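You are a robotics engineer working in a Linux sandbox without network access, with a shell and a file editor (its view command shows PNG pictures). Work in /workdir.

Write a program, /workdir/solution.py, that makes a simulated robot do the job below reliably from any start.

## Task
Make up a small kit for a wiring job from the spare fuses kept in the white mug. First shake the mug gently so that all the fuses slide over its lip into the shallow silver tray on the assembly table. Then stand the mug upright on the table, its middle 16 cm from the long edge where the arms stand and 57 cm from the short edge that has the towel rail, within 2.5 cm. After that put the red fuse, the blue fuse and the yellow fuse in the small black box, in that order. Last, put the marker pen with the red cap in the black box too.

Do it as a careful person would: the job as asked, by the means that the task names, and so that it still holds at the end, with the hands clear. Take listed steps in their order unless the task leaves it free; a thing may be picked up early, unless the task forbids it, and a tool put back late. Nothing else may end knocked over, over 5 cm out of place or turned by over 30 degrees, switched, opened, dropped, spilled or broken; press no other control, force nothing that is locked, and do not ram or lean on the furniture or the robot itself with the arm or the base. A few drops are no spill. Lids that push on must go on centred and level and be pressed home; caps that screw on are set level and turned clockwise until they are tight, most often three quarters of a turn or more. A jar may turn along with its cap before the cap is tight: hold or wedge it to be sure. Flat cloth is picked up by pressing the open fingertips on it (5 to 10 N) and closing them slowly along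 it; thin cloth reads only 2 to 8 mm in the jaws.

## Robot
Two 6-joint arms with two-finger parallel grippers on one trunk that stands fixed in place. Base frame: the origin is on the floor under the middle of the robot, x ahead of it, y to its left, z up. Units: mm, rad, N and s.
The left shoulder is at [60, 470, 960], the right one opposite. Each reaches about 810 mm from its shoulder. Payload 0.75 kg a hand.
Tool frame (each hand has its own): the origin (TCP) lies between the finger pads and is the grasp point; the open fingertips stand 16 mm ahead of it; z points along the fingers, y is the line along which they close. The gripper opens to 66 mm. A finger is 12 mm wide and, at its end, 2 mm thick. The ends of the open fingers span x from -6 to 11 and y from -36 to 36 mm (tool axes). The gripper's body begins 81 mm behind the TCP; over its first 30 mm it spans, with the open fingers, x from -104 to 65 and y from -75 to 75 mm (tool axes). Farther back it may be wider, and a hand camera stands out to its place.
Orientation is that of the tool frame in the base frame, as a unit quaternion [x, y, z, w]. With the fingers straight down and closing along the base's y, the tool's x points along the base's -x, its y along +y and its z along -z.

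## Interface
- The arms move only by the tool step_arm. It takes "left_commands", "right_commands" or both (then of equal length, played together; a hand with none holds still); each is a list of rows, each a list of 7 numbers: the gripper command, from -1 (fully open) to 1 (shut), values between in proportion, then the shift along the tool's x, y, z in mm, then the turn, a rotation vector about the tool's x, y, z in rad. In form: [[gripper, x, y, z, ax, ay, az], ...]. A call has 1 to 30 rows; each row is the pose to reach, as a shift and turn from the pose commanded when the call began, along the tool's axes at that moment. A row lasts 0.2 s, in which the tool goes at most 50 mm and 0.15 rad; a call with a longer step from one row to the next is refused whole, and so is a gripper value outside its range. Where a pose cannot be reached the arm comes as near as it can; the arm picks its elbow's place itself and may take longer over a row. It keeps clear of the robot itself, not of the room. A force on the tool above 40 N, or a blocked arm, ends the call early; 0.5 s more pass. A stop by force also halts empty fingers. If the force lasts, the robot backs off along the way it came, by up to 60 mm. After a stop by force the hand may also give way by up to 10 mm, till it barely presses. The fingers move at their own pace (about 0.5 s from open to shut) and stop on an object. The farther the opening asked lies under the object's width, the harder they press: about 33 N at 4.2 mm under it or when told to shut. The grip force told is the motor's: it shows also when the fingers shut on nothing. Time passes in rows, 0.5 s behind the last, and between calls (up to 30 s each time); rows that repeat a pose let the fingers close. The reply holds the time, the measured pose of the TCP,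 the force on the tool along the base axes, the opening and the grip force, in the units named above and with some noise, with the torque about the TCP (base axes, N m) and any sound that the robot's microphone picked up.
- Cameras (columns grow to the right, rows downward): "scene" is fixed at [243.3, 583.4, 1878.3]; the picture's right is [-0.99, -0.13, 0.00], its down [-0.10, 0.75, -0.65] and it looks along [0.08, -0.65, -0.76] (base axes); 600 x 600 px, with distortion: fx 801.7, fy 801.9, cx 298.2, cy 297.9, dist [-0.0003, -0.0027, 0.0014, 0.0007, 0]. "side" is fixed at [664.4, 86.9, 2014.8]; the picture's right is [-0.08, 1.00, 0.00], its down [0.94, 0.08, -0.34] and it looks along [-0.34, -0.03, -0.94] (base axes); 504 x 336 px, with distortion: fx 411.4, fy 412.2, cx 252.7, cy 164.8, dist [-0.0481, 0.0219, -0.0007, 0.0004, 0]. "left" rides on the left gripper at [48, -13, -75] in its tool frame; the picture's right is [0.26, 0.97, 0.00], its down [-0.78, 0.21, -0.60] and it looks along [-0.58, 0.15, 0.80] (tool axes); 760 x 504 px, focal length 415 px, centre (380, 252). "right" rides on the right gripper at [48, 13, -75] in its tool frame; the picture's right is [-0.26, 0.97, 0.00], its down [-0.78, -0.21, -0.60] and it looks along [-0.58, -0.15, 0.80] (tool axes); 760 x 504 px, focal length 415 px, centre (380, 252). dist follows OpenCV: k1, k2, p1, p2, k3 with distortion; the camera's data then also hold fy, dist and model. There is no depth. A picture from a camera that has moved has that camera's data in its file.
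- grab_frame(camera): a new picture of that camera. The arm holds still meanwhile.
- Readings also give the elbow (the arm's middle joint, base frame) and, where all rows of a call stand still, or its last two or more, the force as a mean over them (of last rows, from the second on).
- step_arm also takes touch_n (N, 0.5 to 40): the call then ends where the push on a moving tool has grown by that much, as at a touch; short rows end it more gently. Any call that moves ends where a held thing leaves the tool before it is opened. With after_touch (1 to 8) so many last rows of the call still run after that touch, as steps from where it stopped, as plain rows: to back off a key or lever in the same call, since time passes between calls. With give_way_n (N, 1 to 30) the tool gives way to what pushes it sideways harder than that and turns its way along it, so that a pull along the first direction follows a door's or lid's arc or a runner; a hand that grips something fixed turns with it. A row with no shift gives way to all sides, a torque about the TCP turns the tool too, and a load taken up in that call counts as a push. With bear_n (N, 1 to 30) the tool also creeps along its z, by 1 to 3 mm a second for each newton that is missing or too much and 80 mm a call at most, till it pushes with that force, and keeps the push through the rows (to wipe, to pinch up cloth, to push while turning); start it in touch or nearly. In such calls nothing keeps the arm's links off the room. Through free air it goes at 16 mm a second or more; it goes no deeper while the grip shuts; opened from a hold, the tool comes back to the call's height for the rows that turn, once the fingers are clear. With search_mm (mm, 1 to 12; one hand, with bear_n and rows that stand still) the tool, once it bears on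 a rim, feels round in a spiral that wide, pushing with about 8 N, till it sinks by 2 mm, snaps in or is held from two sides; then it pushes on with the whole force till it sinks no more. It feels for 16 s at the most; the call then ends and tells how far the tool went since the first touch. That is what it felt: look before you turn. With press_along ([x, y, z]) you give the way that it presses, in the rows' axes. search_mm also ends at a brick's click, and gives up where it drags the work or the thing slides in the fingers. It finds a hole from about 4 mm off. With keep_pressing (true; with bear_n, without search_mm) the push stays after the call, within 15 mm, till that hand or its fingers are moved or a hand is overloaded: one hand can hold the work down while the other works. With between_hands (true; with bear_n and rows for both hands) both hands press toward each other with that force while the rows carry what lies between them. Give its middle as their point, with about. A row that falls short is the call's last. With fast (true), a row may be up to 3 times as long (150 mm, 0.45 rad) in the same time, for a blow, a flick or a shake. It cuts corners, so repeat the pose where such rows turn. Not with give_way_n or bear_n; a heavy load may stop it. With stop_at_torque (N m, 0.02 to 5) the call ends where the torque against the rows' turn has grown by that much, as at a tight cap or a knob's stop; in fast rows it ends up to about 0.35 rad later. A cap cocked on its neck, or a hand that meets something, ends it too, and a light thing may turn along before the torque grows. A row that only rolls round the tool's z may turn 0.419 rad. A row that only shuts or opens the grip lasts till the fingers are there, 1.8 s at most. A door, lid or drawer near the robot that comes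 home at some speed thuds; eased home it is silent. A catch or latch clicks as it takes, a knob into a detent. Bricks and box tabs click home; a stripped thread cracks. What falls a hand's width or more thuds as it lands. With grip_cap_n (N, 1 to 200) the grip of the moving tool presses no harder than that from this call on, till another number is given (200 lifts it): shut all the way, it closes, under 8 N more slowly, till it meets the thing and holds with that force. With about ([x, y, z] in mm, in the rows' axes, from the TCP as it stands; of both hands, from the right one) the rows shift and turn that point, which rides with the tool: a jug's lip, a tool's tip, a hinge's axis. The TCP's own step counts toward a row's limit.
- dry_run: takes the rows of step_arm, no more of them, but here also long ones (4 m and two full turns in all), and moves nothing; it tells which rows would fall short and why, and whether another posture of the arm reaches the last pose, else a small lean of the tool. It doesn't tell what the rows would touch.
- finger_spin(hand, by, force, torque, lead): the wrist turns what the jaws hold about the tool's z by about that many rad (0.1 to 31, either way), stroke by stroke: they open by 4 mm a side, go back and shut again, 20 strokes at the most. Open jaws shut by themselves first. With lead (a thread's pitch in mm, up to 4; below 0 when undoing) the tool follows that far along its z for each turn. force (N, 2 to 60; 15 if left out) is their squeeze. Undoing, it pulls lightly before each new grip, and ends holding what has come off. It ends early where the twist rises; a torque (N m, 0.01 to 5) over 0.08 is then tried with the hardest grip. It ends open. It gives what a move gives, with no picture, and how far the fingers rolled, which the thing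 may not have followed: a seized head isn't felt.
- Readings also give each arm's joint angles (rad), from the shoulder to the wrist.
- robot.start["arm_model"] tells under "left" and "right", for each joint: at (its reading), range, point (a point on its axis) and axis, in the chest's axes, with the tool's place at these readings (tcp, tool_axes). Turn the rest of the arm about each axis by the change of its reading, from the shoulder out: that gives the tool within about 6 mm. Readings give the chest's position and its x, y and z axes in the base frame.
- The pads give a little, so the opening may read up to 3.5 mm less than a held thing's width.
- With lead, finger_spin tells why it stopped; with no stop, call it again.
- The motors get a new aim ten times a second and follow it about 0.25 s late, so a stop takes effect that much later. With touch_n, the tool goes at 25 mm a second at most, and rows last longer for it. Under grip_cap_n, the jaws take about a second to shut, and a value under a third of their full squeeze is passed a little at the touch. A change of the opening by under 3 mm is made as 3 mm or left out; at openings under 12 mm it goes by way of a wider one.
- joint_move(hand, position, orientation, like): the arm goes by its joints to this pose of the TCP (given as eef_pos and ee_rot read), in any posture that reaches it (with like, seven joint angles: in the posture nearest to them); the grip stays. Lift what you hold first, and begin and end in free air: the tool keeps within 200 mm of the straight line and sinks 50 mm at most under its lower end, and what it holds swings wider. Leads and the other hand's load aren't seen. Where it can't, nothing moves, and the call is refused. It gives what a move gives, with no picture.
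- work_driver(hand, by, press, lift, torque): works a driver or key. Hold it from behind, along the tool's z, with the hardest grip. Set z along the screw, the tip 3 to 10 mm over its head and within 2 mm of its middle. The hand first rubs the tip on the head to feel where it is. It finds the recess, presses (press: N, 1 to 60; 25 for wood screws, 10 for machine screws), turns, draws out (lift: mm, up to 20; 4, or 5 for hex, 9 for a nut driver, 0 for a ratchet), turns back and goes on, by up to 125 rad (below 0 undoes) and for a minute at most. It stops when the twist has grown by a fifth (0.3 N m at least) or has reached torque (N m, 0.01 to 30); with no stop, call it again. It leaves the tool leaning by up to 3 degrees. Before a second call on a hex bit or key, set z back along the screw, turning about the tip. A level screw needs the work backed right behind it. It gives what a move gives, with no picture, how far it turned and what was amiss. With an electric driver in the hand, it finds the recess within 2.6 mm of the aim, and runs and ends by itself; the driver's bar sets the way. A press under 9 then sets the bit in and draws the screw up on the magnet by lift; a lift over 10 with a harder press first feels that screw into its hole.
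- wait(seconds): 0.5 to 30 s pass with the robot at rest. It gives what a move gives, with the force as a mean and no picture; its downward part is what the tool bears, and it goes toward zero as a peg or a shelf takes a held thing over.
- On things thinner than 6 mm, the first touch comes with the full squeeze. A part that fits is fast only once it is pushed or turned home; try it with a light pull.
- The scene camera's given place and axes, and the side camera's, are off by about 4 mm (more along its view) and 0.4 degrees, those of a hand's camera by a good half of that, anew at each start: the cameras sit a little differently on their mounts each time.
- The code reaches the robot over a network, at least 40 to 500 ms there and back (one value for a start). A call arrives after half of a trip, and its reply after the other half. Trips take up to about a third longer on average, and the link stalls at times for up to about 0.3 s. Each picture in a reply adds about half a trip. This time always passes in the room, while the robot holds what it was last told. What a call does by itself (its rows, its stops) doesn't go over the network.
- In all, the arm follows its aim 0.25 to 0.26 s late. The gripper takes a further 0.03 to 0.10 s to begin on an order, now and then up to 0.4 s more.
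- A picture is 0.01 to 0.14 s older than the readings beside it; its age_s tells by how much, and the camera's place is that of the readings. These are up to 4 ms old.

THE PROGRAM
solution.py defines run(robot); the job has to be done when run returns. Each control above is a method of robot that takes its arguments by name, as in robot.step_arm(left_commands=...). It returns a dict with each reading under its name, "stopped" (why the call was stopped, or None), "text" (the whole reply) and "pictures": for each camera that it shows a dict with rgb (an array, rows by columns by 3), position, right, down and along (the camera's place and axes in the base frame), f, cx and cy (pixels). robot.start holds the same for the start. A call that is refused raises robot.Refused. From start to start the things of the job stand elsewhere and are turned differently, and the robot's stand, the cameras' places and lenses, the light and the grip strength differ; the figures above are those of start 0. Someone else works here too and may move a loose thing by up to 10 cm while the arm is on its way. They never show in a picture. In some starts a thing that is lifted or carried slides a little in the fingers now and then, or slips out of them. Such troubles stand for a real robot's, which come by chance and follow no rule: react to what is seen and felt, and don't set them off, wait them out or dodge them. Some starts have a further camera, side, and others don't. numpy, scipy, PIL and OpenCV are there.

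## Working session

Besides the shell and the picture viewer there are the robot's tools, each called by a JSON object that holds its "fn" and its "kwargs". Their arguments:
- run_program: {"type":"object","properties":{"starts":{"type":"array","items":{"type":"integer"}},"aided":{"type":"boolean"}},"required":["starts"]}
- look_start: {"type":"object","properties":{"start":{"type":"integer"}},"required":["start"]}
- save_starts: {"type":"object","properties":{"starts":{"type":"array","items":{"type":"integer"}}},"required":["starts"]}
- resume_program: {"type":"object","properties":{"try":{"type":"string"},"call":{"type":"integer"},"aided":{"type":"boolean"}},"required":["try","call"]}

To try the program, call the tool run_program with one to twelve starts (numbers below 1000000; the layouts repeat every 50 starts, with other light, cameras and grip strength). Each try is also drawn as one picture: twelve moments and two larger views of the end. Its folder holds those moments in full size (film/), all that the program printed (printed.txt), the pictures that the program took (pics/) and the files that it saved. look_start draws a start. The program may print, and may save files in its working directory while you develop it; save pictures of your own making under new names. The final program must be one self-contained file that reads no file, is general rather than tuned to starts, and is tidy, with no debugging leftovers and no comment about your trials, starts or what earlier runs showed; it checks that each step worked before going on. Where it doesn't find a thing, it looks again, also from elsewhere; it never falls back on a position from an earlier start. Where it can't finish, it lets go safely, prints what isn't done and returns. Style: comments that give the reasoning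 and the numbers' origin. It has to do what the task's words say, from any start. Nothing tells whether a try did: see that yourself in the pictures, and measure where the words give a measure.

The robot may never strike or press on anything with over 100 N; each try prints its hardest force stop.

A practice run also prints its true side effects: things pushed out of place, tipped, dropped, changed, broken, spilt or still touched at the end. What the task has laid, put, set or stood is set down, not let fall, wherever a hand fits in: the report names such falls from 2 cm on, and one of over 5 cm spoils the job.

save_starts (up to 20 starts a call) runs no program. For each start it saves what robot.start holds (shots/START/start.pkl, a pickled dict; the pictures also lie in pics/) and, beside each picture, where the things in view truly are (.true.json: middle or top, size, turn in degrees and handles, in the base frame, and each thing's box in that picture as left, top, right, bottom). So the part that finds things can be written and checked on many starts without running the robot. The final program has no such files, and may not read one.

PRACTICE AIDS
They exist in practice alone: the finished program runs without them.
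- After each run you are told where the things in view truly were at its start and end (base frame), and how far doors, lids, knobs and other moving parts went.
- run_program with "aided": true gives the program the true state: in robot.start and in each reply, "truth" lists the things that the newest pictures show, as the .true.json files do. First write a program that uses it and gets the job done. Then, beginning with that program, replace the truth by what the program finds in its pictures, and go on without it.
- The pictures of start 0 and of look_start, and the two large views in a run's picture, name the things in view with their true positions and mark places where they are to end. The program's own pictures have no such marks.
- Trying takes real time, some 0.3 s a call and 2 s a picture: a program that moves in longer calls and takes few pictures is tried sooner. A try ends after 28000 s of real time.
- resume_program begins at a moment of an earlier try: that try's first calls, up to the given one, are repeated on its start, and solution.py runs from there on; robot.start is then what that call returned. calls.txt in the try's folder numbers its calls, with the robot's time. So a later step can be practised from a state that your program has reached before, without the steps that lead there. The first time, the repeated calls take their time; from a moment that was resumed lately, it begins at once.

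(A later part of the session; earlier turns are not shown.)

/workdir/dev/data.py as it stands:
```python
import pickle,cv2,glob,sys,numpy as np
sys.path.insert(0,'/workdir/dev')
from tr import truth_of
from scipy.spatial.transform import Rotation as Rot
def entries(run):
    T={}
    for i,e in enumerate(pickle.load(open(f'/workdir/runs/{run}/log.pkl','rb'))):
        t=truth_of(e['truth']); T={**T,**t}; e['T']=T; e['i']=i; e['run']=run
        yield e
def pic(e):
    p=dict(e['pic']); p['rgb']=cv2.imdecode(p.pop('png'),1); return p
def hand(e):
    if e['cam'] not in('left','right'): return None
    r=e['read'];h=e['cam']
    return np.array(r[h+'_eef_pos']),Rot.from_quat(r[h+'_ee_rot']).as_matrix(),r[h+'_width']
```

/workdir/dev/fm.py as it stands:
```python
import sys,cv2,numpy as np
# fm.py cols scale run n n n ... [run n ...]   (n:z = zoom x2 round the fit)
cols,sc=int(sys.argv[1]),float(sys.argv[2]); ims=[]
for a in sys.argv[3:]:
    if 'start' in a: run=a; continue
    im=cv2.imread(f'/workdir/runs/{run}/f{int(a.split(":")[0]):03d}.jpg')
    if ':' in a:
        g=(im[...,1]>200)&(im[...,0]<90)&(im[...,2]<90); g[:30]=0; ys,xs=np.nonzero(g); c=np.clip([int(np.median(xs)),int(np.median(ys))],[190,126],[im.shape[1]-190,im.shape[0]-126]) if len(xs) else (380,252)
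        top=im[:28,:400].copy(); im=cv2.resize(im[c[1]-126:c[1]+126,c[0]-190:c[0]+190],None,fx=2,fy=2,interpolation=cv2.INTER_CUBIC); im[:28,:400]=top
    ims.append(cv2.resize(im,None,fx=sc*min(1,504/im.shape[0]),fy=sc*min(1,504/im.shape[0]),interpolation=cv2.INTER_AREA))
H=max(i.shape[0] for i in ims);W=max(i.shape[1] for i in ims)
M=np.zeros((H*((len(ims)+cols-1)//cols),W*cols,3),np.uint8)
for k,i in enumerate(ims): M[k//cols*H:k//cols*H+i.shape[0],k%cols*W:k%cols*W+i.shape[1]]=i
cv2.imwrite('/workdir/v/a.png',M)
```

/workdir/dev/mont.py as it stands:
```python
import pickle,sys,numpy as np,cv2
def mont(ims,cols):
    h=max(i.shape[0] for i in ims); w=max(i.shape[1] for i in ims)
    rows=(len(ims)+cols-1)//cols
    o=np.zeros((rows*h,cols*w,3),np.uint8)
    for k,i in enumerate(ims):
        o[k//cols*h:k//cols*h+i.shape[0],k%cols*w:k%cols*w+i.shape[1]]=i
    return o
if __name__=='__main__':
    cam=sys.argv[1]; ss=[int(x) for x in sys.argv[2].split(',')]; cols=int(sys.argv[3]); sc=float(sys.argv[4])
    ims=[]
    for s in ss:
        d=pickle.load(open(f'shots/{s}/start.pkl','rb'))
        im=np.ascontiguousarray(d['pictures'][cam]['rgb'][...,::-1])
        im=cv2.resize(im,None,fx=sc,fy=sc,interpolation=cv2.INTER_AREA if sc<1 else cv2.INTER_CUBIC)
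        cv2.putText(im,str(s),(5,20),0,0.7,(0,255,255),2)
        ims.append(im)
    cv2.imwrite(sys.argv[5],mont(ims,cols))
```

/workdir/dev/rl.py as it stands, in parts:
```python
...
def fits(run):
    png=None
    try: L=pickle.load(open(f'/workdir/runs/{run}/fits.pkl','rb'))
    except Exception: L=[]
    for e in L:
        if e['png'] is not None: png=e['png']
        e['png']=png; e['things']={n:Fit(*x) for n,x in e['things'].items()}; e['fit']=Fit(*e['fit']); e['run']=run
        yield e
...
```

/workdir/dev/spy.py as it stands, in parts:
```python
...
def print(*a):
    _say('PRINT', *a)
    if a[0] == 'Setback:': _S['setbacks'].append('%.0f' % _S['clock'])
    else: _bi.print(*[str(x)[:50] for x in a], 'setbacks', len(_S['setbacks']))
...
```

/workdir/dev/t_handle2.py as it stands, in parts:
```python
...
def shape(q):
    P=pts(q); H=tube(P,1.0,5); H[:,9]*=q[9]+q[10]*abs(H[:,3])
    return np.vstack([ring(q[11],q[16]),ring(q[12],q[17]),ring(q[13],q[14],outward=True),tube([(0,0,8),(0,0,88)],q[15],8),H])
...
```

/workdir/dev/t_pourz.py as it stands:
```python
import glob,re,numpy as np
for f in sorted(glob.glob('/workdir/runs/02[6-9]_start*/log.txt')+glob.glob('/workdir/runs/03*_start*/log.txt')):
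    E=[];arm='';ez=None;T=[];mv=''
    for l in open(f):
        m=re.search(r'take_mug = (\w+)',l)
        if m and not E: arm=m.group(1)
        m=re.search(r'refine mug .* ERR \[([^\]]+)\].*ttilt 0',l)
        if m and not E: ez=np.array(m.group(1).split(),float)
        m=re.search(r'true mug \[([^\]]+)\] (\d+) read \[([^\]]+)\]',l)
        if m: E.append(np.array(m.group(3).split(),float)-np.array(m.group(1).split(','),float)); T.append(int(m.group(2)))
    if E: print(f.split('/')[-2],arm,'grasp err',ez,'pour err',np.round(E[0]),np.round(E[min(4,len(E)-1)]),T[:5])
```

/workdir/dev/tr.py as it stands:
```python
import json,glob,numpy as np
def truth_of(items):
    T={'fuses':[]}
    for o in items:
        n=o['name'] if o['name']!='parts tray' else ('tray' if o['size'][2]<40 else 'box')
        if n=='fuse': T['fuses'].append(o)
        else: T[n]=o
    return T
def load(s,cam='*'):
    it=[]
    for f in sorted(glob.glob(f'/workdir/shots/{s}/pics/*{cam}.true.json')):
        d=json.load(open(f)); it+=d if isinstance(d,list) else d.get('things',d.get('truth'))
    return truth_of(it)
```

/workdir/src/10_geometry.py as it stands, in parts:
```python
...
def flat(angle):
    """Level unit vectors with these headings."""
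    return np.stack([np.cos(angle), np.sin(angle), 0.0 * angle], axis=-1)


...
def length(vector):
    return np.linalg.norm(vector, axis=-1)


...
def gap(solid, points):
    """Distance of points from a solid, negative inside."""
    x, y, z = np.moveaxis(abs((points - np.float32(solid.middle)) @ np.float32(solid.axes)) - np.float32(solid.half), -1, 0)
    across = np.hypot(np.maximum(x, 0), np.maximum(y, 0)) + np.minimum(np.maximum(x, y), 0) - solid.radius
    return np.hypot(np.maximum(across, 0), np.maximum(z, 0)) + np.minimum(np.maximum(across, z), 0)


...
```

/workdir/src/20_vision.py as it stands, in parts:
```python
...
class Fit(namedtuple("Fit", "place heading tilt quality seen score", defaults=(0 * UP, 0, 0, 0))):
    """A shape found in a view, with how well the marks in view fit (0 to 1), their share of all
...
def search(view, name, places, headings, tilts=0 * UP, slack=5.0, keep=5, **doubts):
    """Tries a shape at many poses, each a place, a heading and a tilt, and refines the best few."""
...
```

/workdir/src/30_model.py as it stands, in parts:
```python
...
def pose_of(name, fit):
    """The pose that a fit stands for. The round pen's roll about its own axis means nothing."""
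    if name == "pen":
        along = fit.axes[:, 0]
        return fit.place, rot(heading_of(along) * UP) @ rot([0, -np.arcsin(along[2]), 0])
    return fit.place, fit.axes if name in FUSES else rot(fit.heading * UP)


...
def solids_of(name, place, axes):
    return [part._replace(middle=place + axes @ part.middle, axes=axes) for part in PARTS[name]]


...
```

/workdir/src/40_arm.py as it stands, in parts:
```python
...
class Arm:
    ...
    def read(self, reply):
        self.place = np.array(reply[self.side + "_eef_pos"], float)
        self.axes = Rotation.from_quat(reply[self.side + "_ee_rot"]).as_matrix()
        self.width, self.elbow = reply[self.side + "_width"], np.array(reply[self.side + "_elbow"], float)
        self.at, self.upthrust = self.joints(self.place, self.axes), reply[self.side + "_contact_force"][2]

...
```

```bash
cd /workdir && cat dev/lib.py | head -30; cat dev/rl.py | head -30; cat > dev/t_wrist.py <<'EOF'
from rl import *
import glob,re
rows=[]
for f in sorted(glob.glob('/workdir/runs/02[0-9]_start*/log.txt')+glob.glob('/workdir/runs/03*_start*/log.txt')):
    box=None; best=(999,)
    for l in open(f):
        m=re.search(r'(search|refine) box \[([^\]]+)\] h (-?\d+).*ERR \[([^\]]+)\] yaw (\S+)',l)
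        if m:
            p=np.array(m.group(2).split(),float)-np.array(m.group(4).split(),float); box=Fit(p,np.radians(float(m.group(3))-float(m.group(5))))
        m=re.search(r'\.\d+ ([rl]) \d+ \[([^\]]+)\] F.* J \[([^\]]+)\]',l)
        if m and box is not None:
            tcp=np.array(m.group(2).split(),float); J=np.array(m.group(3).split(),float)/100
            sh=np.array([60,-470 if m.group(1)=='r' else 470,960.])
            r=305.9*np.sin(J[0])+300*np.sin(J[0]+J[1]); z=960+305.9*np.cos(J[0])+300*np.cos(J[0]+J[1])
            if z>1100: continue
            a=np.linspace(-2,2,4001); W=sh+r*flat(a); W[:,2]=z
            d=length(W-tcp)-200; idx=np.where(np.sign(d[1:])!=np.sign(d[:-1]))[0]
            if not len(idx): idx=[abs(d).argmin()]
            g=[min(gap(s,W[i][None])[0] for s in solids_of('box',*pose_of('box',box))) for i in idx]
            if min(g)<100: print(f.split('/')[-2],l.split()[0],m.group(1),'z %.0f'%z,[(np.round(W[i]).tolist(),round(float(x))) for i,x in zip(idx,g)],'leant' in l)
EOF
cd dev && python t_wrist.py | cut -c1-200 | head -70
```

```text
import glob,sys,pickle,time,cv2,numpy as np
sys.path.insert(0,'/workdir/dev')
from data import *
from tr import load
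from mont import mont
np.set_printoptions(precision=1,suppress=True,linewidth=200)
for _f in sorted(glob.glob(__import__('os').environ.get('SRC','/workdir/src')+'/*.py')): exec(compile(open(_f).read(),_f,'exec'))
def true_fit(T,n):
    o=T['marker pen' if n=='pen' else n]; a=np.radians(o['yaw']); c=np.array(o['centre'],float)
    if n=='mug': c-=19*flat(a)
    return Fit(np.array([c[0],c[1],c[2] if n=='pen' else 920.]),a)
def true_corner(T):
    top=T['assembly table']['top']; return np.array([top[0]-412,top[1]+923,920.])
def canvas(view,sc=1):
    im=np.ascontiguousarray(view.rgb[...,::-1]).copy()
    cs,_=cv2.findContours(view.open,cv2.RETR_LIST,cv2.CHAIN_APPROX_SIMPLE); cv2.drawContours(im,cs,-1,(255,0,255),1)
    return im if sc==1 else cv2.resize(im,None,fx=sc,fy=sc,interpolation=cv2.INTER_CUBIC)
def draw(view,name,fit,im=None,col=(0,255,0),sc=1):
    marks=SHAPES[name]
    if im is None: im=canvas(view,sc)
    R=rot(fit.tilt)@rot(fit.heading*UP); o=fit.place if name=='pen' or name in FUSES else view.pivot+rot(fit.tilt)@(fit.place-view.pivot)
    for m in marks:
        P=o+R@m[:3];t=R@m[3:6];c=P-view.eye
        if (R@m[6:9])@c>0: continue
        s=np.cross(t,c);d=np.linalg.norm(s);s/=d;r=m[9]
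        P=P+np.cross(t,s)*r*r/d+s*r*np.sqrt(max(0,1-r*r/d/d))
        if (P-view.eye)@view.axes[2]<5: continue
        a,b=(np.clip(view.pixels(np.array([P-1.5*t,P+1.5*t]))*sc-0.5,-3000,3000)*16).astype(int)
        if m[10]==0: cv2.line(im,tuple(a),tuple(b),col,1,cv2.LINE_AA,4)
        elif name not in FUSES: cv2.circle(im,tuple((a+b)//2),24,(255,128,0),-1,cv2.LINE_AA,4)
from lib import *
def fits(run):
    png=None
    try: L=pickle.load(open(f'/workdir/runs/{run}/fits.pkl','rb'))
    except Exception: L=[]
    for e in L:
        if e['png'] is not None: png=e['png']
        e['png']=png; e['things']={n:Fit(*x) for n,x in e['things'].items()}; e['fit']=Fit(*e['fit']); e['run']=run
        yield e
def view(e):
    rgb=cv2.imdecode(e['png'],1)
    v=View(dict(rgb=rgb,position=e['eye'],right=e['axes'][0],down=e['axes'][1],along=e['axes'][2],f=e['focal'][0],fy=e['focal'][1],cx=e['middle'][0],cy=e['middle'][1]))
    v.open=np.unpackbits(e['open'])[:v.open.size].reshape(v.open.shape).copy(); v.pivot,v.on_hand=e['pivot'],e['on_hand']; v.gaps=v.edge_gaps()
    return v
026_start18 88.2 r z 1046 [([446.0, -299.0, 1046.0], 73), ([307.0, -127.0, 1046.0], 242)] False
026_start25 79.7 r z 1069 [([413.0, -266.0, 1069.0], 94), ([308.0, -146.0, 1069.0], 181)] False
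027_start29 89.4 r z 1065 [([408.0, -269.0, 1065.0], 91), ([236.0, -108.0, 1065.0], 238)] False
027_start29 227.1 r z 1072 [([410.0, -250.0, 1072.0], 99), ([230.0, -93.0, 1072.0], 255)] False
027_start29 232.2 r z 1043 [([412.0, -283.0, 1043.0], 69), ([233.0, -112.0, 1043.0], 229)] False
028_start39 92.0 r z 1060 [([382.0, -282.0, 1060.0], 86), ([259.0, -154.0, 1060.0], 186)] False
028_start42 75.6 r z 1064 [([437.0, -257.0, 1064.0], 90), ([299.0, -109.0, 1064.0], 234)] False
028_start42 79.1 r z 1032 [([409.0, -265.0, 1032.0], 65), ([291.0, -137.0, 1032.0], 211)] False
028_start49 86.4 r z 1039 [([326.0, -223.0, 1039.0], 87)] False
030_start42 77.6 r z 1061 [([425.0, -283.0, 1061.0], 87), ([301.0, -138.0, 1061.0], 212)] False
030_start49 73.2 r z 1050 [([341.0, -244.0, 1050.0], 83), ([269.0, -176.0, 1050.0], 151)] False
030_start49 76.3 r z 1032 [([316.0, -231.0, 1032.0], 87), ([272.0, -192.0, 1032.0], 134)] True
030_start49 80.2 r z 1031 [([350.0, -248.0, 1031.0], 63), ([287.0, -184.0, 1031.0], 125)] True
```

```bash
cd /workdir/dev && python t_pourz.py | awk '{$1=$1};1' | cut -c1-130 | tail -48
```

```text
026_start15 left grasp err [5.6 6.3 9.8] pour err [ 5. 8. 11.] [11. 12. 11.] [81, 96, 104, 112, 120]
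026_start16 left grasp err [11.4 3.4 18.3] pour err [15. 9. 12.] [24. 12. 14.] [79, 93, 101, 109, 118]
026_start18 right grasp err [ 3.9 -4.8 9. ] pour err [10. -6. 9.] [ 13. -10. 8.] [82, 97, 104, 114, 121]
026_start21 left grasp err [-3.2 -2.3 -0. ] pour err [ 2. 3. -3.] [ 0. 1. -7.] [88, 103, 111, 118, 127]
026_start22 left grasp err [ 4.8 19.2 14.1] pour err [ 5. 10. 12.] [15. 15. 16.] [81, 95, 104, 112, 120]
026_start23 left grasp err [-25.5 -6.3 -4.1] pour err [-13. -2. -9.] [-20. -6. -16.] [90, 104, 113, 120, 128]
026_start24 left grasp err [2.1 5.1 5.2] pour err [4. 7. 8.] [6. 7. 4.] [84, 99, 107, 114, 122]
026_start25 right grasp err [-2.9 1.1 1.9] pour err [-1. -5. -2.] [-3. -6. -6.] [87, 102, 110, 118, 125]
026_start26 left grasp err [-9. -4.6 -0.7] pour err [-3. -7. -5.] [-6. -8. -4.] [86, 101, 110, 117, 125]
026_start27 left grasp err [-0.8 -2.4 6.9] pour err [ 1. -2. 5.] [3. 2. 8.] [85, 100, 108, 116, 124]
026_start40 left grasp err [ 8.1 1.5 17.1] pour err [ 2. 13. 13.] [12. 19. 15.] [82, 96, 103, 112, 120]
026_start84 left grasp err [-4.7 -5.7 -1.8] pour err [ -2. -10. -3.] [ -3. -12. -3.] [88, 102, 109, 117, 125]
027_start22 left grasp err [ 7.4 2.1 15. ] pour err [ 6. 5. 10.] [14. 9. 15.] [79, 94, 102, 110, 118]
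027_start24 left grasp err [2. 4.7 5.7] pour err [ 5. 12. 10.] [ 7. 12. 4.] [86, 101, 109, 117, 125]
027_start29 right grasp err [ 11.5 -11.2 13.6] pour err [14. -9. 17.] [ 20. -12. 12.] [84, 98, 106, 115, 121]
027_start30 left grasp err [-0.9 0.9 3.1] pour err [-3. 6. 2.] [-2. 7. -1.] [84, 99, 106, 114, 122]
027_start31 left grasp err [0.8 5.8 1.2] pour err [ 1. 11. 0.] [ 2. 10. -3.] [84, 99, 107, 114, 122]
027_start32 left grasp err [1. 5. 3.5] pour err [-1. 4. -1.] [-1. 4. -0.] [79, 94, 102, 110, 117]
027_start33 left grasp err [4.9 3.2 8.2] pour err [7. 7. 2.] [ 9. 7. -0.] [82, 96, 104, 112, 120]
027_start35 left grasp err [-4.8 -4.6 0.2] pour err [-5. 3. -0.] [-7. 2. -6.] [84, 100, 108, 116, 124]
027_start40 left grasp err [ 7.8 1.9 14.6] pour err [ 9. 12. 15.] [15. 18. 13.] [80, 95, 103, 111, 119]
027_start67 left grasp err [3.2 5.2 7.9] pour err [ 6. 10. 5.] [ 7. 12. 2.] [84, 99, 107, 115, 122]
027_start77 left grasp err [-0.1 -2.9 8.3] pour err [-2. 2. 3.] [1. 3. 8.] [88, 102, 111, 118, 127]
027_start84 left grasp err [-5.5 -5.6 -2. ] pour err [-8. 1. -2.] [-7. -1. -3.] [85, 100, 108, 116, 124]
028_start36 left grasp err [-2.3 4.6 -2.1] pour err [-1. 2. 1.] [-4. 1. -7.] [89, 104, 112, 119, 128]
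028_start37 left grasp err [-8.4 -6.5 -2.7] pour err [-9. -3. -7.] [-16. -8. -13.] [89, 104, 112, 120, 128]
028_start39 right grasp err [ 13.5 -13. 14. ] pour err [ 7. -12. 16.] [ 18. -17. 20.] [76, 90, 99, 107, 115]
028_start41 left grasp err [-7.5 -4.7 -5. ] pour err [-6. 1. -9.] [-10. -4. -17.] [87, 102, 109, 117, 125]
028_start42 right grasp err [10.1 -8.9 19.2] pour err [ 12. -11. 22.] [ 20. -16. 22.] [77, 91, 100, 106, 115]
028_start43 left grasp err [5.6 6.6 7.9] pour err [ 8. 11. 7.] [11. 13. 3.] [83, 98, 105, 114, 122]
028_start44 left grasp err [0.6 9.8 6.4] pour err [12. 16. 17.] [15. 21. 17.] [85, 96, 102, 109, 118]
028_start45 left grasp err [2.9 2.4 8.1] pour err [1. 6. 6.] [5. 8. 7.] [79, 94, 102, 110, 118]
028_start46 left grasp err [ 2. -1.3 7.9] pour err [4. 3. 5.] [8. 6. 7.] [84, 99, 107, 114, 122]
028_start48 left grasp err [-1.5 1.4 0.3] pour err [0. 8. 1.] [ 1. 8. -4.] [88, 104, 112, 119, 128]
028_start49 right grasp err [ 2.3 -3.9 0.1] pour err [-3. -6. -8.] [ -6. -3. -10.] [82, 97, 104, 113, 120]
028_start52 left grasp err [-7. -5. -0.3] pour err [-5. -1. -5.] [-8. -2. -1.] [85, 82, 97, 105, 113]
030_start36 left grasp err [-2. 3.7 -1.4] pour err [0. 5. 9.] [-1. 7. -4.] [89, 103, 112, 119, 128]
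030_start42 right grasp err [10.2 -9.4 19.8] pour err [ 9. -10. 20.] [ 16. -18. 23.] [76, 91, 99, 108, 115]
030_start44 left grasp err [12.7 9.5 17.3] pour err [16. 11. 21.] [26. 16. 17.] [84, 98, 107, 115, 123]
030_start49 right grasp err [ 1. -5. -3.5] pour err [ -3. -2. -10.] [ -4. 2. -10.] [81, 95, 103, 110, 118]
030_start53 left grasp err [ 1.7 -0.8 3.9] pour err [ 1. 9. -1.] [ 3. 10. -2.] [86, 101, 109, 117, 125]
030_start54 left grasp err [-1.8 -2.9 4.1] pour err [0. 4. 3.] [1. 4. 1.] [86, 101, 108, 117, 124]
030_start55 left grasp err [-0.9 1.2 3.9] pour err [6. 7. 2.] [ 5. 6. -2.] [90, 102, 109, 116, 123]
030_start57 left grasp err [-3.2 2.2 -0.9] pour err [-3. 4. -1.] [-5. 3. -6.] [87, 102, 110, 118, 126]
030_start58 left grasp err [-1. -3.1 4.6] pour err [2. 4. 8.] [4. 7. 6.] [84, 99, 106, 115, 123]
030_start60 left grasp err [-2. -1.1 2.8] pour err [ 1. -1. 0.] [-0. 4. 3.] [85, 82, 97, 105, 112]
030_start61 left grasp err [-1.3 -3.9 3.1] pour err [ 1. 13. 1.] [-1. 12. -4.] [104, 119, 126, 134, 142]
030_start70 left grasp err [-11.6 -7.9 -2.3] pour err [-10. -5. -6.] [-16. -9. -10.] [86, 101, 109, 117, 125]
```

```bash
cd /workdir && grep -n -E "swing_mug|MOVED|pour =|tray_stays|LOAD|refine mug|handle =|TRUE" runs/030_start61/log.txt | head -32 | cut -c1-250; echo;  grep -n -E "swing_mug|MOVED|pour =|tray_stays|LOAD|refine mug|handle =|TRUE" runs/030_start60/log.txt | head -42 | cut -c1-250
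```

```text
28:  17.9     handle = Plan(0.0 at [355.9 229.4 976. ] h -90 p 30 open 30) 
29:  17.9     pour = [] 2.2 
31:  17.9     handle = Plan(161.4 at [355.9 225.9 976.8] h 90 p 24 open 30) 
32:  17.9     pour = [] 505.7 
39:  24.4    handle = Plan(0.0 at [356.7 236.1 973.8] h -91 p 30 open 30) 
45:  32.1        #10 refine mug [427.3 228.3 919.9] h 185 tilt [-1.8  0.2] q 0.82 seen 0.46 ERR [-3.7 -1.7  0.4] yaw 5.5 ttilt 0 0.8s
48:  35.5        #11 refine mug [429.7 226.1 922.6] h 185 tilt [-2.1  0.6] q 0.82 seen 0.38 ERR [-1.3 -3.9  3.1] yaw 5.2 ttilt 0 0.8s
61:  49.7        #12 refine mug [430.8 229.2 973.8] h -174 tilt [0.9 6.2] q 0.74 seen 0.19 ERR [ 2.3 -7.1  7.3] yaw -6.9 ttilt 14 0.8s
62:  49.7       LOAD mug [ 410.4  227.4 1015.8] tilt 6.2 true(last pic) {'centre': [410.0, 232.0, 1014.0], 'tilt': 14, 'yaw': -167.0}
63:  49.7    swing_mug left [466.7 231.1   0.1   0.    0. ] 12
65:  51.9       LOAD mug [ 410.8  225.3 1029.3] tilt 0.6 true(last pic) {'centre': [410.0, 232.0, 1014.0], 'tilt': 14, 'yaw': -167.0}
67:  51.9      LOAD mug [ 410.8  225.3 1029.3] tilt 0.6 true(last pic) {'centre': [410.0, 232.0, 1014.0], 'tilt': 14, 'yaw': -167.0}
68:  51.9   pour = [] 2.1 
69:  51.9   swing_mug left [406.7  58.3   0.6   0.3   1.5] 12
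71:  57.2      LOAD mug [ 369.4   22.2 1038.6] tilt 82.4 true(last pic) {'centre': [410.0, 232.0, 1014.0], 'tilt': 14, 'yaw': -167.0}
73:  57.2      #13 tray_stays True seen 0.43 drop -0.02 true mug [368.0, 9.0, 1038.0] 104 read [ 369.4   22.2 1038.6] fuses [[349.0, 0.0, 1004.0], [393.0, 17.0, 990.0], [366.0, 17.0, 991.0]]
74:  57.2   swing_mug left [402.3  30.6   0.6   0.3   1.7] 4
76:  60.5      LOAD mug [ 378.2    2.1 1032.1] tilt 98.1 true(last pic) {'centre': [368.0, 9.0, 1038.0], 'tilt': 104, 'yaw': -17.0}
78:  60.5      #14 tray_stays True seen 0.25 drop -0.04 true mug [378.0, -11.0, 1033.0] 119 read [ 378.2    2.1 1032.1] fuses [[427.0, 8.0, 936.0], [424.0, 23.0, 928.0], [393.0, 24.0, 940.0]]
79:  60.5   swing_mug left [406.7  58.3   0.6   0.3   1.9] 4
81:  65.1      LOAD mug [ 388.5   35.4 1032.8] tilt 105.9 true(last pic) {'centre': [378.0, -11.0, 1033.0], 'tilt': 119, 'yaw': 4.0}
83:  65.1      #15 tray_stays True seen 0.05 drop 0.00 true mug [389.0, 22.0, 1035.0] 126 read [ 388.5   35.4 1032.8] fuses [[427.0, 8.0, 936.0], [424.0, 23.0, 928.0], [393.0, 24.0, 940.0]]
84:  65.1   swing_mug left [402.3  30.6   0.6   0.3   2. ] 4
86:  69.0      LOAD mug [ 387.7    8.8 1040.5] tilt 113.7 true(last pic) {'centre': [389.0, 22.0, 1035.0], 'tilt': 126, 'yaw': 9.0}
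88:  69.0      #16 tray_stays True seen 0.04 drop 0.00 true mug [389.0, -4.0, 1043.0] 134 read [ 387.7    8.8 1040.5] fuses [[427.0, 8.0, 936.0], [424.0, 23.0, 928.0], [393.0, 24.0, 940.0]]
89:  69.0   swing_mug left [406.7  58.3   0.6   0.3   2.1] 4
91:  73.3      LOAD mug [ 406.7   48.8 1040.5] tilt 122.6 true(last pic) {'centre': [389.0, -4.0, 1043.0], 'tilt': 134, 'yaw': 13.0}
93:  73.3      #17 tray_stays True seen 0.08 drop 0.00 true mug [408.0, 37.0, 1044.0] 142 read [ 406.7   48.8 1040.5] fuses [[427.0, 8.0, 936.0], [424.0, 23.0, 928.0], [393.0, 24.0, 940.0]]
94:  73.3   swing_mug left [402.3  30.6   0.6   0.3   2.3] 4
96:  76.6      LOAD mug [ 405.2   20.9 1042.6] tilt 129.5 true(last pic) {'centre': [408.0, 37.0, 1044.0], 'tilt': 142, 'yaw': 16.0}
97:  76.6  pour = False 
100:  76.6    swing_mug left [406.7  58.3   0.6   0.3   1.5] 12

27:  15.0     handle = Plan(0.0 at [356.6 133.7 976. ] h -90 p 30 open 30) 
28:  15.0     pour = [] 3.4 
30:  15.0     handle = Plan(0.0 at [356.6 130.3 976. ] h -270 p 30 open 30) 
31:  15.0     pour = [] 5.6 
38:  22.1    handle = Plan(0.0 at [363.3 132.8 974.5] h -86 p 30 open 30) 
44:  29.7        #10 refine mug [428.8 128.9 921.3] h 189 tilt [-2.1  2.4] q 0.83 seen 0.52 ERR [-2.2 -1.1  1.8] yaw 8.5 ttilt 0 0.8s
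47:  33.1        #11 refine mug [429.  128.9 922.3] h 188 tilt [-2.   2.1] q 0.80 seen 0.35 ERR [-2.  -1.1  2.8] yaw 7.9 ttilt 0 0.9s
58:  47.0    MOVED tray [452.0, -9.0, 935.0] 94.0 -> [393.0, -58.0, 935.0] 96.0 0
61:  47.0        #12 refine mug [425.3 124.4 969.4] h -174 tilt [-3.8  4.2] q 0.75 seen 0.17 ERR [-0.6 -1.6  3.9] yaw 0.0 ttilt 6 0.6s
62:  47.0       LOAD mug [ 405.6  121.7 1013. ] tilt 5.7 true(last pic) {'centre': [407.0, 124.0, 1013.0], 'tilt': 6, 'yaw': -174.0}
63:  47.0    swing_mug left [467.2 137.5   0.1   0.    0. ] 12
65:  49.2       LOAD mug [ 409.9  127.1 1030.2] tilt 0.3 true(last pic) {'centre': [407.0, 124.0, 1013.0], 'tilt': 6, 'yaw': -174.0}
67:  49.2      LOAD mug [ 409.9  127.1 1030.2] tilt 0.3 true(last pic) {'centre': [407.0, 124.0, 1013.0], 'tilt': 6, 'yaw': -174.0}
68:  49.2   pour = [] 3.6 
69:  49.2   swing_mug left [428.9 -20.9   0.8   0.2   1.5] 12
71:  54.5      LOAD mug [ 398.9  -64.3 1045.4] tilt 83.4 true(last pic) {'centre': [407.0, 124.0, 1013.0], 'tilt': 6, 'yaw': -174.0}
73:  54.5      #13 tray_stays False seen 0.58 drop 0.70 true mug [398.0, -63.0, 1045.0] 85 read [ 398.9  -64.3 1045.4] fuses [[374.0, -87.0, 1010.0], [380.0, -66.0, 1013.0]]
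80:  57.7    swing_mug left [467.2 137.5   0.1   0.    0. ] 12
82:  62.9       LOAD mug [ 408.1  123.6 1025.6] tilt 1.3 true(last pic) {'centre': [398.0, -63.0, 1045.0], 'tilt': 85, 'yaw': -82.0}
85:  62.9        #14 refine mug [426.3 126.4 978.9] h -171 tilt [1.3 0.1] q 0.80 seen 0.17 ERR [-2.5 -2.6 -0.6] yaw -0.5 ttilt 7 0.8s
86:  62.9       LOAD mug [ 407.5  123.8 1026.5] tilt 1.3 true(last pic) {'centre': [410.0, 126.0, 1027.0], 'tilt': 7, 'yaw': -171.0}
113:  92.2     handle = Plan(0.0 at [360.3 121.7 976. ] h -82 p 30 open 30) 
114:  92.2     pour = [] 3.1 
116:  92.2     handle = Plan(0.0 at [360.8 118.3 976. ] h -262 p 30 open 30) 
117:  92.2     pour = [] 5.9 
125: 100.3    handle = Plan(1.8 at [370.4 107.8 971.7] h -66 p 30 open 30) 
131: 107.9        #18 refine mug [435.7 123.9 920.9] h 203 tilt [-3.   2.7] q 0.83 seen 0.54 ERR [ 0.6 -4.   1.4] yaw 5.3 ttilt 0 0.8s
134: 111.3        #19 refine mug [435.7 124.  923.4] h 201 tilt [-3.   2.5] q 0.84 seen 0.33 ERR [ 0.7 -3.8  3.9] yaw 3.5 ttilt 0 0.5s
147: 124.4        #20 refine mug [433.8 124.3 969.5] h -156 tilt [-6.9  6.2] q 0.87 seen 0.18 ERR [-0.5  1.5  5. ] yaw 0.2 ttilt 6 0.9s
148: 124.4       LOAD mug [ 414.9  114.7 1009.8] tilt 9.2 true(last pic) {'centre': [417.0, 115.0, 1012.0], 'tilt': 6, 'yaw': -156.0}
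149: 124.4    swing_mug left [464.8 146.4   0.4   0.    0. ] 12
151: 127.1       LOAD mug [ 414.6  118.5 1030.7] tilt 0.4 true(last pic) {'centre': [417.0, 115.0, 1012.0], 'tilt': 6, 'yaw': -156.0}
153: 127.1      LOAD mug [ 414.6  118.5 1030.7] tilt 0.4 true(last pic) {'centre': [417.0, 115.0, 1012.0], 'tilt': 6, 'yaw': -156.0}
154: 127.1   pour = [] 3.3 
155: 127.1   swing_mug left [362.6 -62.4   0.5   0.2   1.5] 12
157: 132.2      LOAD mug [ 325.8  -97.7 1046.9] tilt 82.9 true(last pic) {'centre': [417.0, 115.0, 1012.0], 'tilt': 6, 'yaw': -156.0}
159: 132.2      #21 tray_stays True seen 0.51 drop -0.02 true mug [327.0, -101.0, 1046.0] 82 read [ 325.8  -97.7 1046.9] fuses [[300.0, -117.0, 1010.0], [309.0, -99.0, 1013.0]]
160: 132.2   swing_mug left [365.1 -90.3   0.5   0.2   1.7] 4
162: 136.1      LOAD mug [ 336.2 -119.6 1029.3] tilt 98.0 true(last pic) {'centre': [327.0, -101.0, 1046.0], 'tilt': 82, 'yaw': -112.0}
164: 136.1      #22 tray_stays True seen 0.35 drop -0.03 true mug [337.0, -123.0, 1028.0] 97 read [ 336.2 -119.6 1029.3] fuses [[302.0, -142.0, 1000.0], [311.0, -124.0, 1000.0]]
165: 136.1   swing_mug left [362.6 -62.4   0.5   0.2   1.9] 4
167: 141.1      LOAD mug [ 346.6  -86.1 1031.7] tilt 105.9 true(last pic) {'centre': [337.0, -123.0, 1028.0], 'tilt': 97, 'yaw': -23.0}
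```

```bash
cd /workdir && cat > dev/t_inhand.py <<'EOF'
import glob,re,numpy as np
out=[]
for f in sorted(glob.glob('/workdir/runs/02[6-9]_start*/log.txt')+glob.glob('/workdir/runs/03*_start*/log.txt')):
    L=open(f).read().split('\n')
    for i,l in enumerate(L):
        if 'check_grip' in l:
            m=re.search(r'#(\d+) refine mug .* tilt \[([^\]]+)\] q (\S+) seen (\S+) ERR \[([^\]]+)\] yaw (\S+) ttilt (\d+)',L[i+1])
            if m:
                t=np.array(m.group(2).split(),float)
                if int(m.group(7))>=10 or np.hypot(*t)>10 or float(m.group(3))<0.72: print(f.split('/')[-2],m.group(1),'fit %.0f true %s'%(np.hypot(*t),m.group(7)),'q',m.group(3),m.group(4),'yaw',m.group(6))
                out.append((np.hypot(*t),int(m.group(7)),float(m.group(3))))
out=np.array(out); print(len(out),np.percentile(out[:,1],[10,50,90,100]),np.percentile(out[:,2],[10,50,90]))
EOF
python dev/t_inhand.py; python dev/fm.py 2 1 030_start61 11 12
```

```text
026_start15 12 fit 9 true 6 q 0.70 0.19 yaw -2.9
026_start18 12 fit 13 true 10 q 0.76 0.21 yaw 3.3
026_start18 18 fit 4 true 16 q 0.81 0.20 yaw 1.9
026_start22 18 fit 7 true 12 q 0.80 0.16 yaw 6.7
026_start23 12 fit 4 true 10 q 0.70 0.18 yaw -12.4
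026_start24 12 fit 9 true 10 q 0.76 0.22 yaw 2.5
026_start24 18 fit 2 true 11 q 0.80 0.21 yaw 1.9
026_start25 12 fit 6 true 11 q 0.85 0.19 yaw 1.2
026_start26 12 fit 12 true 14 q 0.77 0.18 yaw -9.7
026_start27 12 fit 12 true 11 q 0.71 0.19 yaw -3.6
026_start27 18 fit 2 true 13 q 0.67 0.19 yaw -0.7
026_start84 12 fit 5 true 11 q 0.76 0.19 yaw -7.0
026_start84 18 fit 3 true 11 q 0.69 0.21 yaw -8.7
027_start24 12 fit 5 true 10 q 0.73 0.21 yaw -2.0
027_start29 12 fit 8 true 10 q 0.82 0.22 yaw -0.9
027_start29 28 fit 18 true 17 q 0.87 0.20 yaw 3.4
027_start29 34 fit 5 true 16 q 0.79 0.20 yaw 2.0
027_start31 12 fit 5 true 7 q 0.71 0.22 yaw -1.4
027_start31 18 fit 0 true 5 q 0.71 0.23 yaw -2.7
027_start33 12 fit 12 true 12 q 0.84 0.21 yaw -4.8
027_start35 12 fit 5 true 5 q 0.71 0.22 yaw -3.2
027_start67 18 fit 4 true 14 q 0.82 0.17 yaw 0.9
027_start77 18 fit 1 true 15 q 0.79 0.19 yaw 1.6
028_start36 12 fit 11 true 16 q 0.76 0.23 yaw -5.1
028_start39 12 fit 12 true 2 q 0.81 0.23 yaw 2.7
028_start39 18 fit 1 true 10 q 0.81 0.23 yaw 3.9
028_start42 12 fit 13 true 5 q 0.84 0.22 yaw 5.0
028_start43 18 fit 1 true 10 q 0.78 0.17 yaw -2.5
028_start44 36 fit 11 true 12 q 0.83 0.18 yaw -0.5
028_start45 12 fit 11 true 6 q 0.72 0.17 yaw -1.5
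028_start46 18 fit 2 true 13 q 0.75 0.18 yaw 2.5
028_start48 12 fit 6 true 12 q 0.74 0.24 yaw -3.0
028_start48 18 fit 1 true 7 q 0.70 0.23 yaw -3.4
028_start48 28 fit 9 true 9 q 0.68 0.22 yaw -1.6
028_start48 34 fit 4 true 12 q 0.73 0.22 yaw -8.3
028_start52 12 fit 9 true 12 q 0.72 0.19 yaw -7.8
028_start52 14 fit 5 true 5 q 0.71 0.19 yaw -7.6
030_start36 12 fit 7 true 13 q 0.74 0.23 yaw -5.4
030_start36 18 fit 2 true 6 q 0.71 0.22 yaw -4.6
030_start36 28 fit 3 true 13 q 0.80 0.25 yaw -7.1
030_start36 29 fit 2 true 14 q 0.69 0.25 yaw -7.8
030_start36 35 fit 5 true 14 q 0.73 0.25 yaw -2.3
030_start36 36 fit 2 true 10 q 0.71 0.26 yaw -3.7
030_start36 42 fit 11 true 17 q 0.78 0.22 yaw -2.1
030_start36 43 fit 3 true 14 q 0.71 0.23 yaw -1.1
030_start36 49 fit 6 true 15 q 0.75 0.22 yaw -5.5
030_start36 50 fit 5 true 12 q 0.69 0.21 yaw -6.6
030_start36 56 fit 5 true 16 q 0.74 0.23 yaw -6.0
030_start36 57 fit 5 true 12 q 0.73 0.20 yaw -4.8
030_start36 63 fit 4 true 13 q 0.72 0.20 yaw 2.7
030_start36 64 fit 3 true 9 q 0.68 0.25 yaw 0.7
030_start42 12 fit 15 true 7 q 0.85 0.19 yaw 7.2
030_start44 18 fit 7 true 6 q 0.70 0.19 yaw -3.3
030_start44 28 fit 15 true 6 q 0.75 0.18 yaw -0.7
030_start44 29 fit 5 true 12 q 0.85 0.18 yaw -0.3
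030_start49 12 fit 13 true 12 q 0.81 0.23 yaw -2.2
030_start49 18 fit 2 true 12 q 0.80 0.22 yaw 0.4
030_start54 12 fit 9 true 10 q 0.75 0.18 yaw -2.2
030_start55 12 fit 14 true 27 q 0.81 0.19 yaw -4.9
030_start55 18 fit 1 true 28 q 0.76 0.19 yaw -3.2
030_start57 12 fit 5 true 10 q 0.67 0.18 yaw 1.3
030_start58 12 fit 9 true 10 q 0.77 0.17 yaw -0.0
030_start60 43 fit 10 true 13 q 0.85 0.18 yaw 0.3
030_start61 12 fit 6 true 14 q 0.74 0.19 yaw -6.9
030_start61 18 fit 4 true 25 q 0.69 0.18 yaw -0.5
127 [ 5.  8. 14. 28.] [0.71 0.76 0.85]
```

View /workdir/v/a.png

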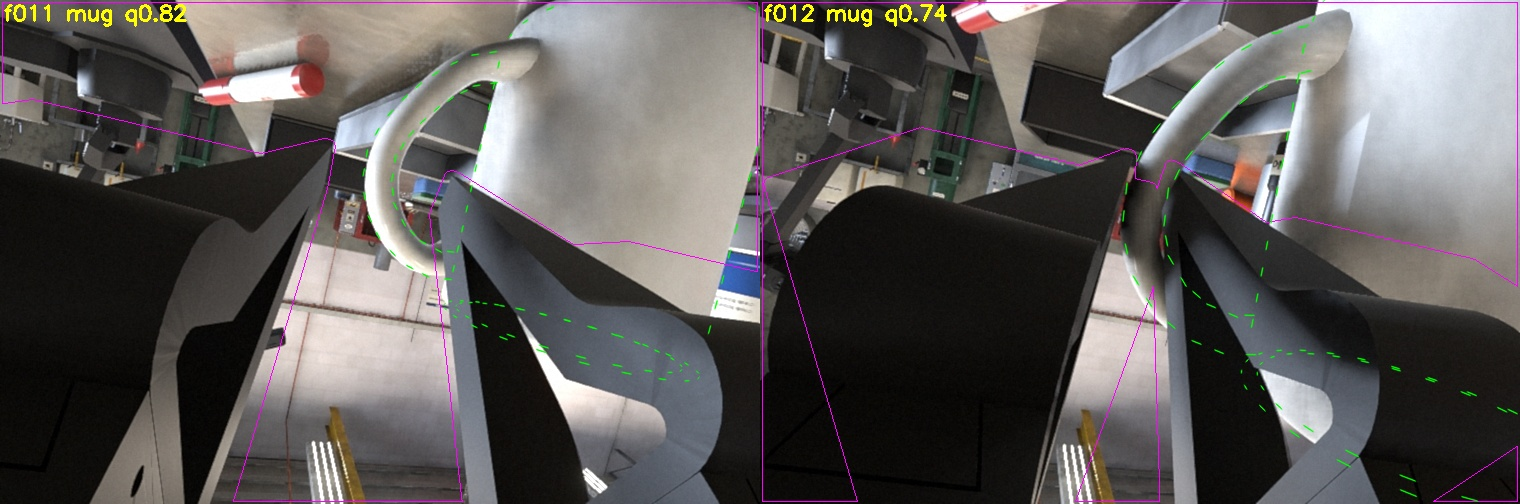

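```bash
cd /workdir && python dev/fm.py 2 0.8 030_start61 18 && cp v/a.png v/b.png && python dev/fm.py 2 0.8 030_start55 12 18 && python -c "
import cv2,numpy as np
a=cv2.imread('/workdir/v/a.png');b=cv2.imread('/workdir/v/b.png');print(a.shape,b.shape)
h=min(a.shape[0],b.shape[0]);cv2.imwrite('/workdir/v/a.png',np.hstack([a[:h],b[:h,:608]]))"; grep -n -E "refine mug|LOAD|tray_stays|press =" runs/030_start55/log.txt | head -24 | cut -c1-190
```

```text
(403, 1216, 3) (403, 1216, 3)
44:  36.6        #10 refine mug [480.2 131.7 923. ] h 178 tilt [-1.6 -0.9] q 0.87 seen 0.42 ERR [-0.8  1.7  3.5] yaw -2.2 ttilt 0 0.7s
47:  40.5        #11 refine mug [480.1 131.2 923.4] h 178 tilt [-1.8 -1.3] q 0.87 seen 0.36 ERR [-0.9  1.2  3.9] yaw -2.1 ttilt 0 0.8s
55:  52.0    press = 0.7 | off [-0.4  0.8  0.2]
60:  57.9        #12 refine mug [477.6 132.  972.2] h 179 tilt [-7.1 12.5] q 0.81 seen 0.19 ERR [ 4.6  0.6 16.7] yaw -4.9 ttilt 27 1.0s
61:  57.9       LOAD mug [ 454.9  130.2 1009.4] tilt 14.3 true(last pic) {'centre': [454.0, 130.0, 1003.0], 'tilt': 27, 'yaw': -176.0}
64:  61.8       LOAD mug [ 459.6  133.7 1026.4] tilt 1.1 true(last pic) {'centre': [454.0, 130.0, 1003.0], 'tilt': 27, 'yaw': -176.0}
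66:  61.8      LOAD mug [ 459.6  133.7 1026.4] tilt 1.1 true(last pic) {'centre': [454.0, 130.0, 1003.0], 'tilt': 27, 'yaw': -176.0}
70:  67.7      LOAD mug [ 396.6 -111.9 1040.5] tilt 82.8 true(last pic) {'centre': [454.0, 130.0, 1003.0], 'tilt': 27, 'yaw': -176.0}
72:  67.7      #13 tray_stays True seen 0.50 drop 0.03 true mug [391.0, -119.0, 1039.0] 90 read [ 396.6 -111.9 1040.5] fuses [[359.0, -137.0, 1008.0], [364.0, -126.0, 1007.0], [375.0, -134.0
75:  72.2      LOAD mug [ 412.  -128.9 1032.5] tilt 98.0 true(last pic) {'centre': [391.0, -119.0, 1039.0], 'tilt': 90, 'yaw': 106.0}
77:  72.2      #14 tray_stays True seen 0.37 drop 0.06 true mug [407.0, -134.0, 1033.0] 102 read [ 412.  -128.9 1032.5] fuses [[389.0, -145.0, 1000.0], [399.0, -136.0, 995.0], [427.0, -138.0
80:  77.8      LOAD mug [ 417.   -97.5 1029.8] tilt 105.8 true(last pic) {'centre': [407.0, -134.0, 1033.0], 'tilt': 102, 'yaw': 51.0}
82:  77.8      #15 tray_stays True seen 0.37 drop 0.05 true mug [411.0, -103.0, 1030.0] 109 read [ 417.   -97.5 1029.8] fuses [[400.0, -114.0, 996.0], [405.0, -100.0, 989.0], [437.0, -108.0,
85:  82.8      LOAD mug [ 421.  -120.2 1048. ] tilt 114.3 true(last pic) {'centre': [411.0, -103.0, 1030.0], 'tilt': 109, 'yaw': 45.0}
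87:  82.8      #16 tray_stays True seen 0.29 drop 0.11 true mug [416.0, -125.0, 1049.0] 116 read [ 421.  -120.2 1048. ] fuses [[515.0, -114.0, 928.0], [497.0, -86.0, 933.0], [465.0, -115.0, 
90:  88.9      LOAD mug [ 433.1  -86.4 1036. ] tilt 122.0 true(last pic) {'centre': [416.0, -125.0, 1049.0], 'tilt': 116, 'yaw': 45.0}
92:  88.9      #17 tray_stays True seen 0.36 drop 0.06 true mug [428.0, -92.0, 1038.0] 123 read [ 433.1  -86.4 1036. ] fuses [[515.0, -114.0, 928.0], [497.0, -86.0, 933.0], [465.0, -115.0, 9
95:  94.0      LOAD mug [ 445.6 -101.2 1048.8] tilt 129.7 true(last pic) {'centre': [428.0, -92.0, 1038.0], 'tilt': 123, 'yaw': 43.0}
101:  97.4       LOAD mug [ 393.4 -113.  1030.4] tilt 84.5 true(last pic) {'centre': [428.0, -92.0, 1038.0], 'tilt': 123, 'yaw': 43.0}
104: 103.2       LOAD mug [ 458.2  130.5 1030. ] tilt 0.9 true(last pic) {'centre': [428.0, -92.0, 1038.0], 'tilt': 123, 'yaw': 43.0}
107: 103.2        #18 refine mug [477.1 129.3 982.9] h 177 tilt [1. 0.] q 0.76 seen 0.19 ERR [0.1 4.3 9.4] yaw -3.2 ttilt 28 0.7s
108: 103.2       LOAD mug [ 458.1  130.6 1030.3] tilt 1.0 true(last pic) {'centre': [458.0, 125.0, 1021.0], 'tilt': 28, 'yaw': -180.0}
123: 129.4    press = 3.7 | off [ 2.6 -0.8  8.5]
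205: 210.9      press = 3.5 | off [0.6 2.3 4.1]
```

View /workdir/v/a.png

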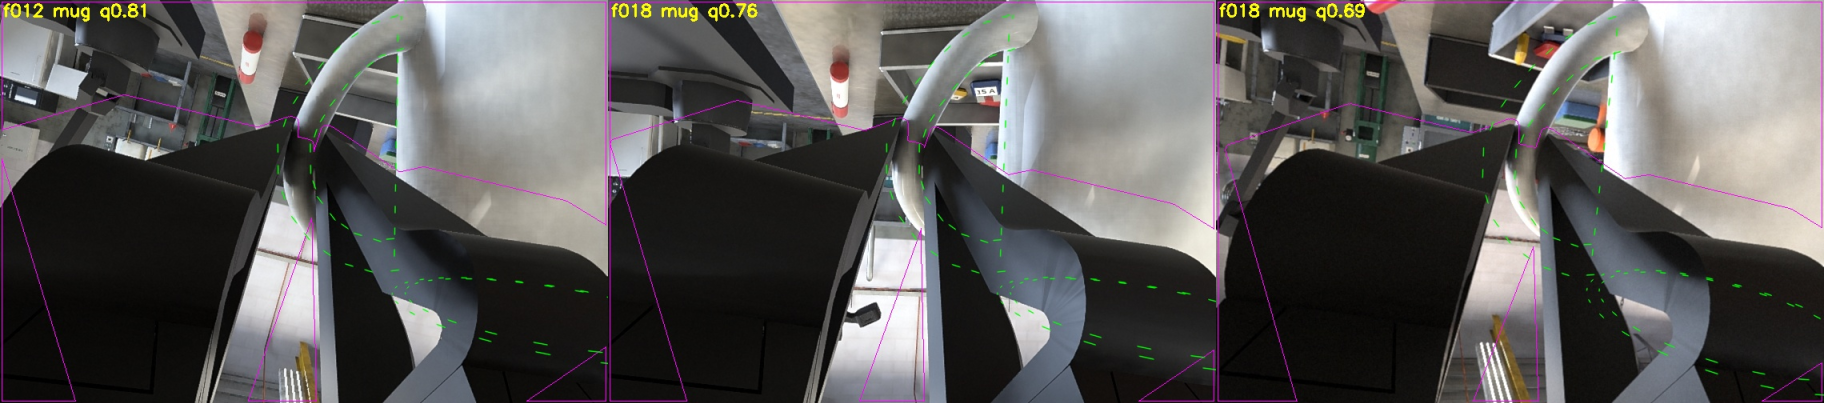

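```bash
cd /workdir/dev && cat > t_held_data.py <<'EOF'
from rl import *
import re
D=[]
for f in sorted(glob.glob('/workdir/runs/02[6-9]_start*/log.txt')+glob.glob('/workdir/runs/03*_start*/log.txt')):
    run=f.split('/')[-2]; L=open(f).read().split('\n'); ns={}; stand=None; pour=None
    for i,l in enumerate(L):
        m=re.search(r'#(\d+) refine mug .* tilt \[([^\]]+)\] q (\S+) seen (\S+) ERR \[([^\]]+)\] yaw (\S+) ttilt (\d+)',l)
        if not m: continue
        if 'check_grip' in L[i-1]:
            side=L[i-1].split('check_grip')[1].split()[0]
            ns[int(m.group(1))]=(side,stand)
        else: stand=(np.array(m.group(2).split(),float),np.array(m.group(5).split(),float),float(m.group(6)))
    for e in fits(run):
        if e['n'] in ns: D.append(dict(e,side=ns[e['n']][0],stand=ns[e['n']][1],things=None,fit=tuple(e['fit'])))
pickle.dump(D,open('/workdir/dev/held.pkl','wb')); print(len(D), D[0]['args'], D[0]['T']['mug'])
EOF
export OMP_NUM_THREADS=1 OPENBLAS_NUM_THREADS=1; python t_held_data.py
```

```text
127 [(array([436.1, 139.2, 976.2]), np.float64(-3.075112957375075), array([-0. ,  0.1,  0. ]), 0, 0, 0), 5, 0.06981317007977318, 4, 0.20943951023931956] {'name': 'mug', 'centre': [413.0, 129.0, 1010.0], 'size': [116.0, 78.0, 95.0], 'yaw': -174.0, 'tilt': 6, 'foot_top_z': [955.0, 1064.0], 'handles': [[361.0, 123.0, 1023.0]]}
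```

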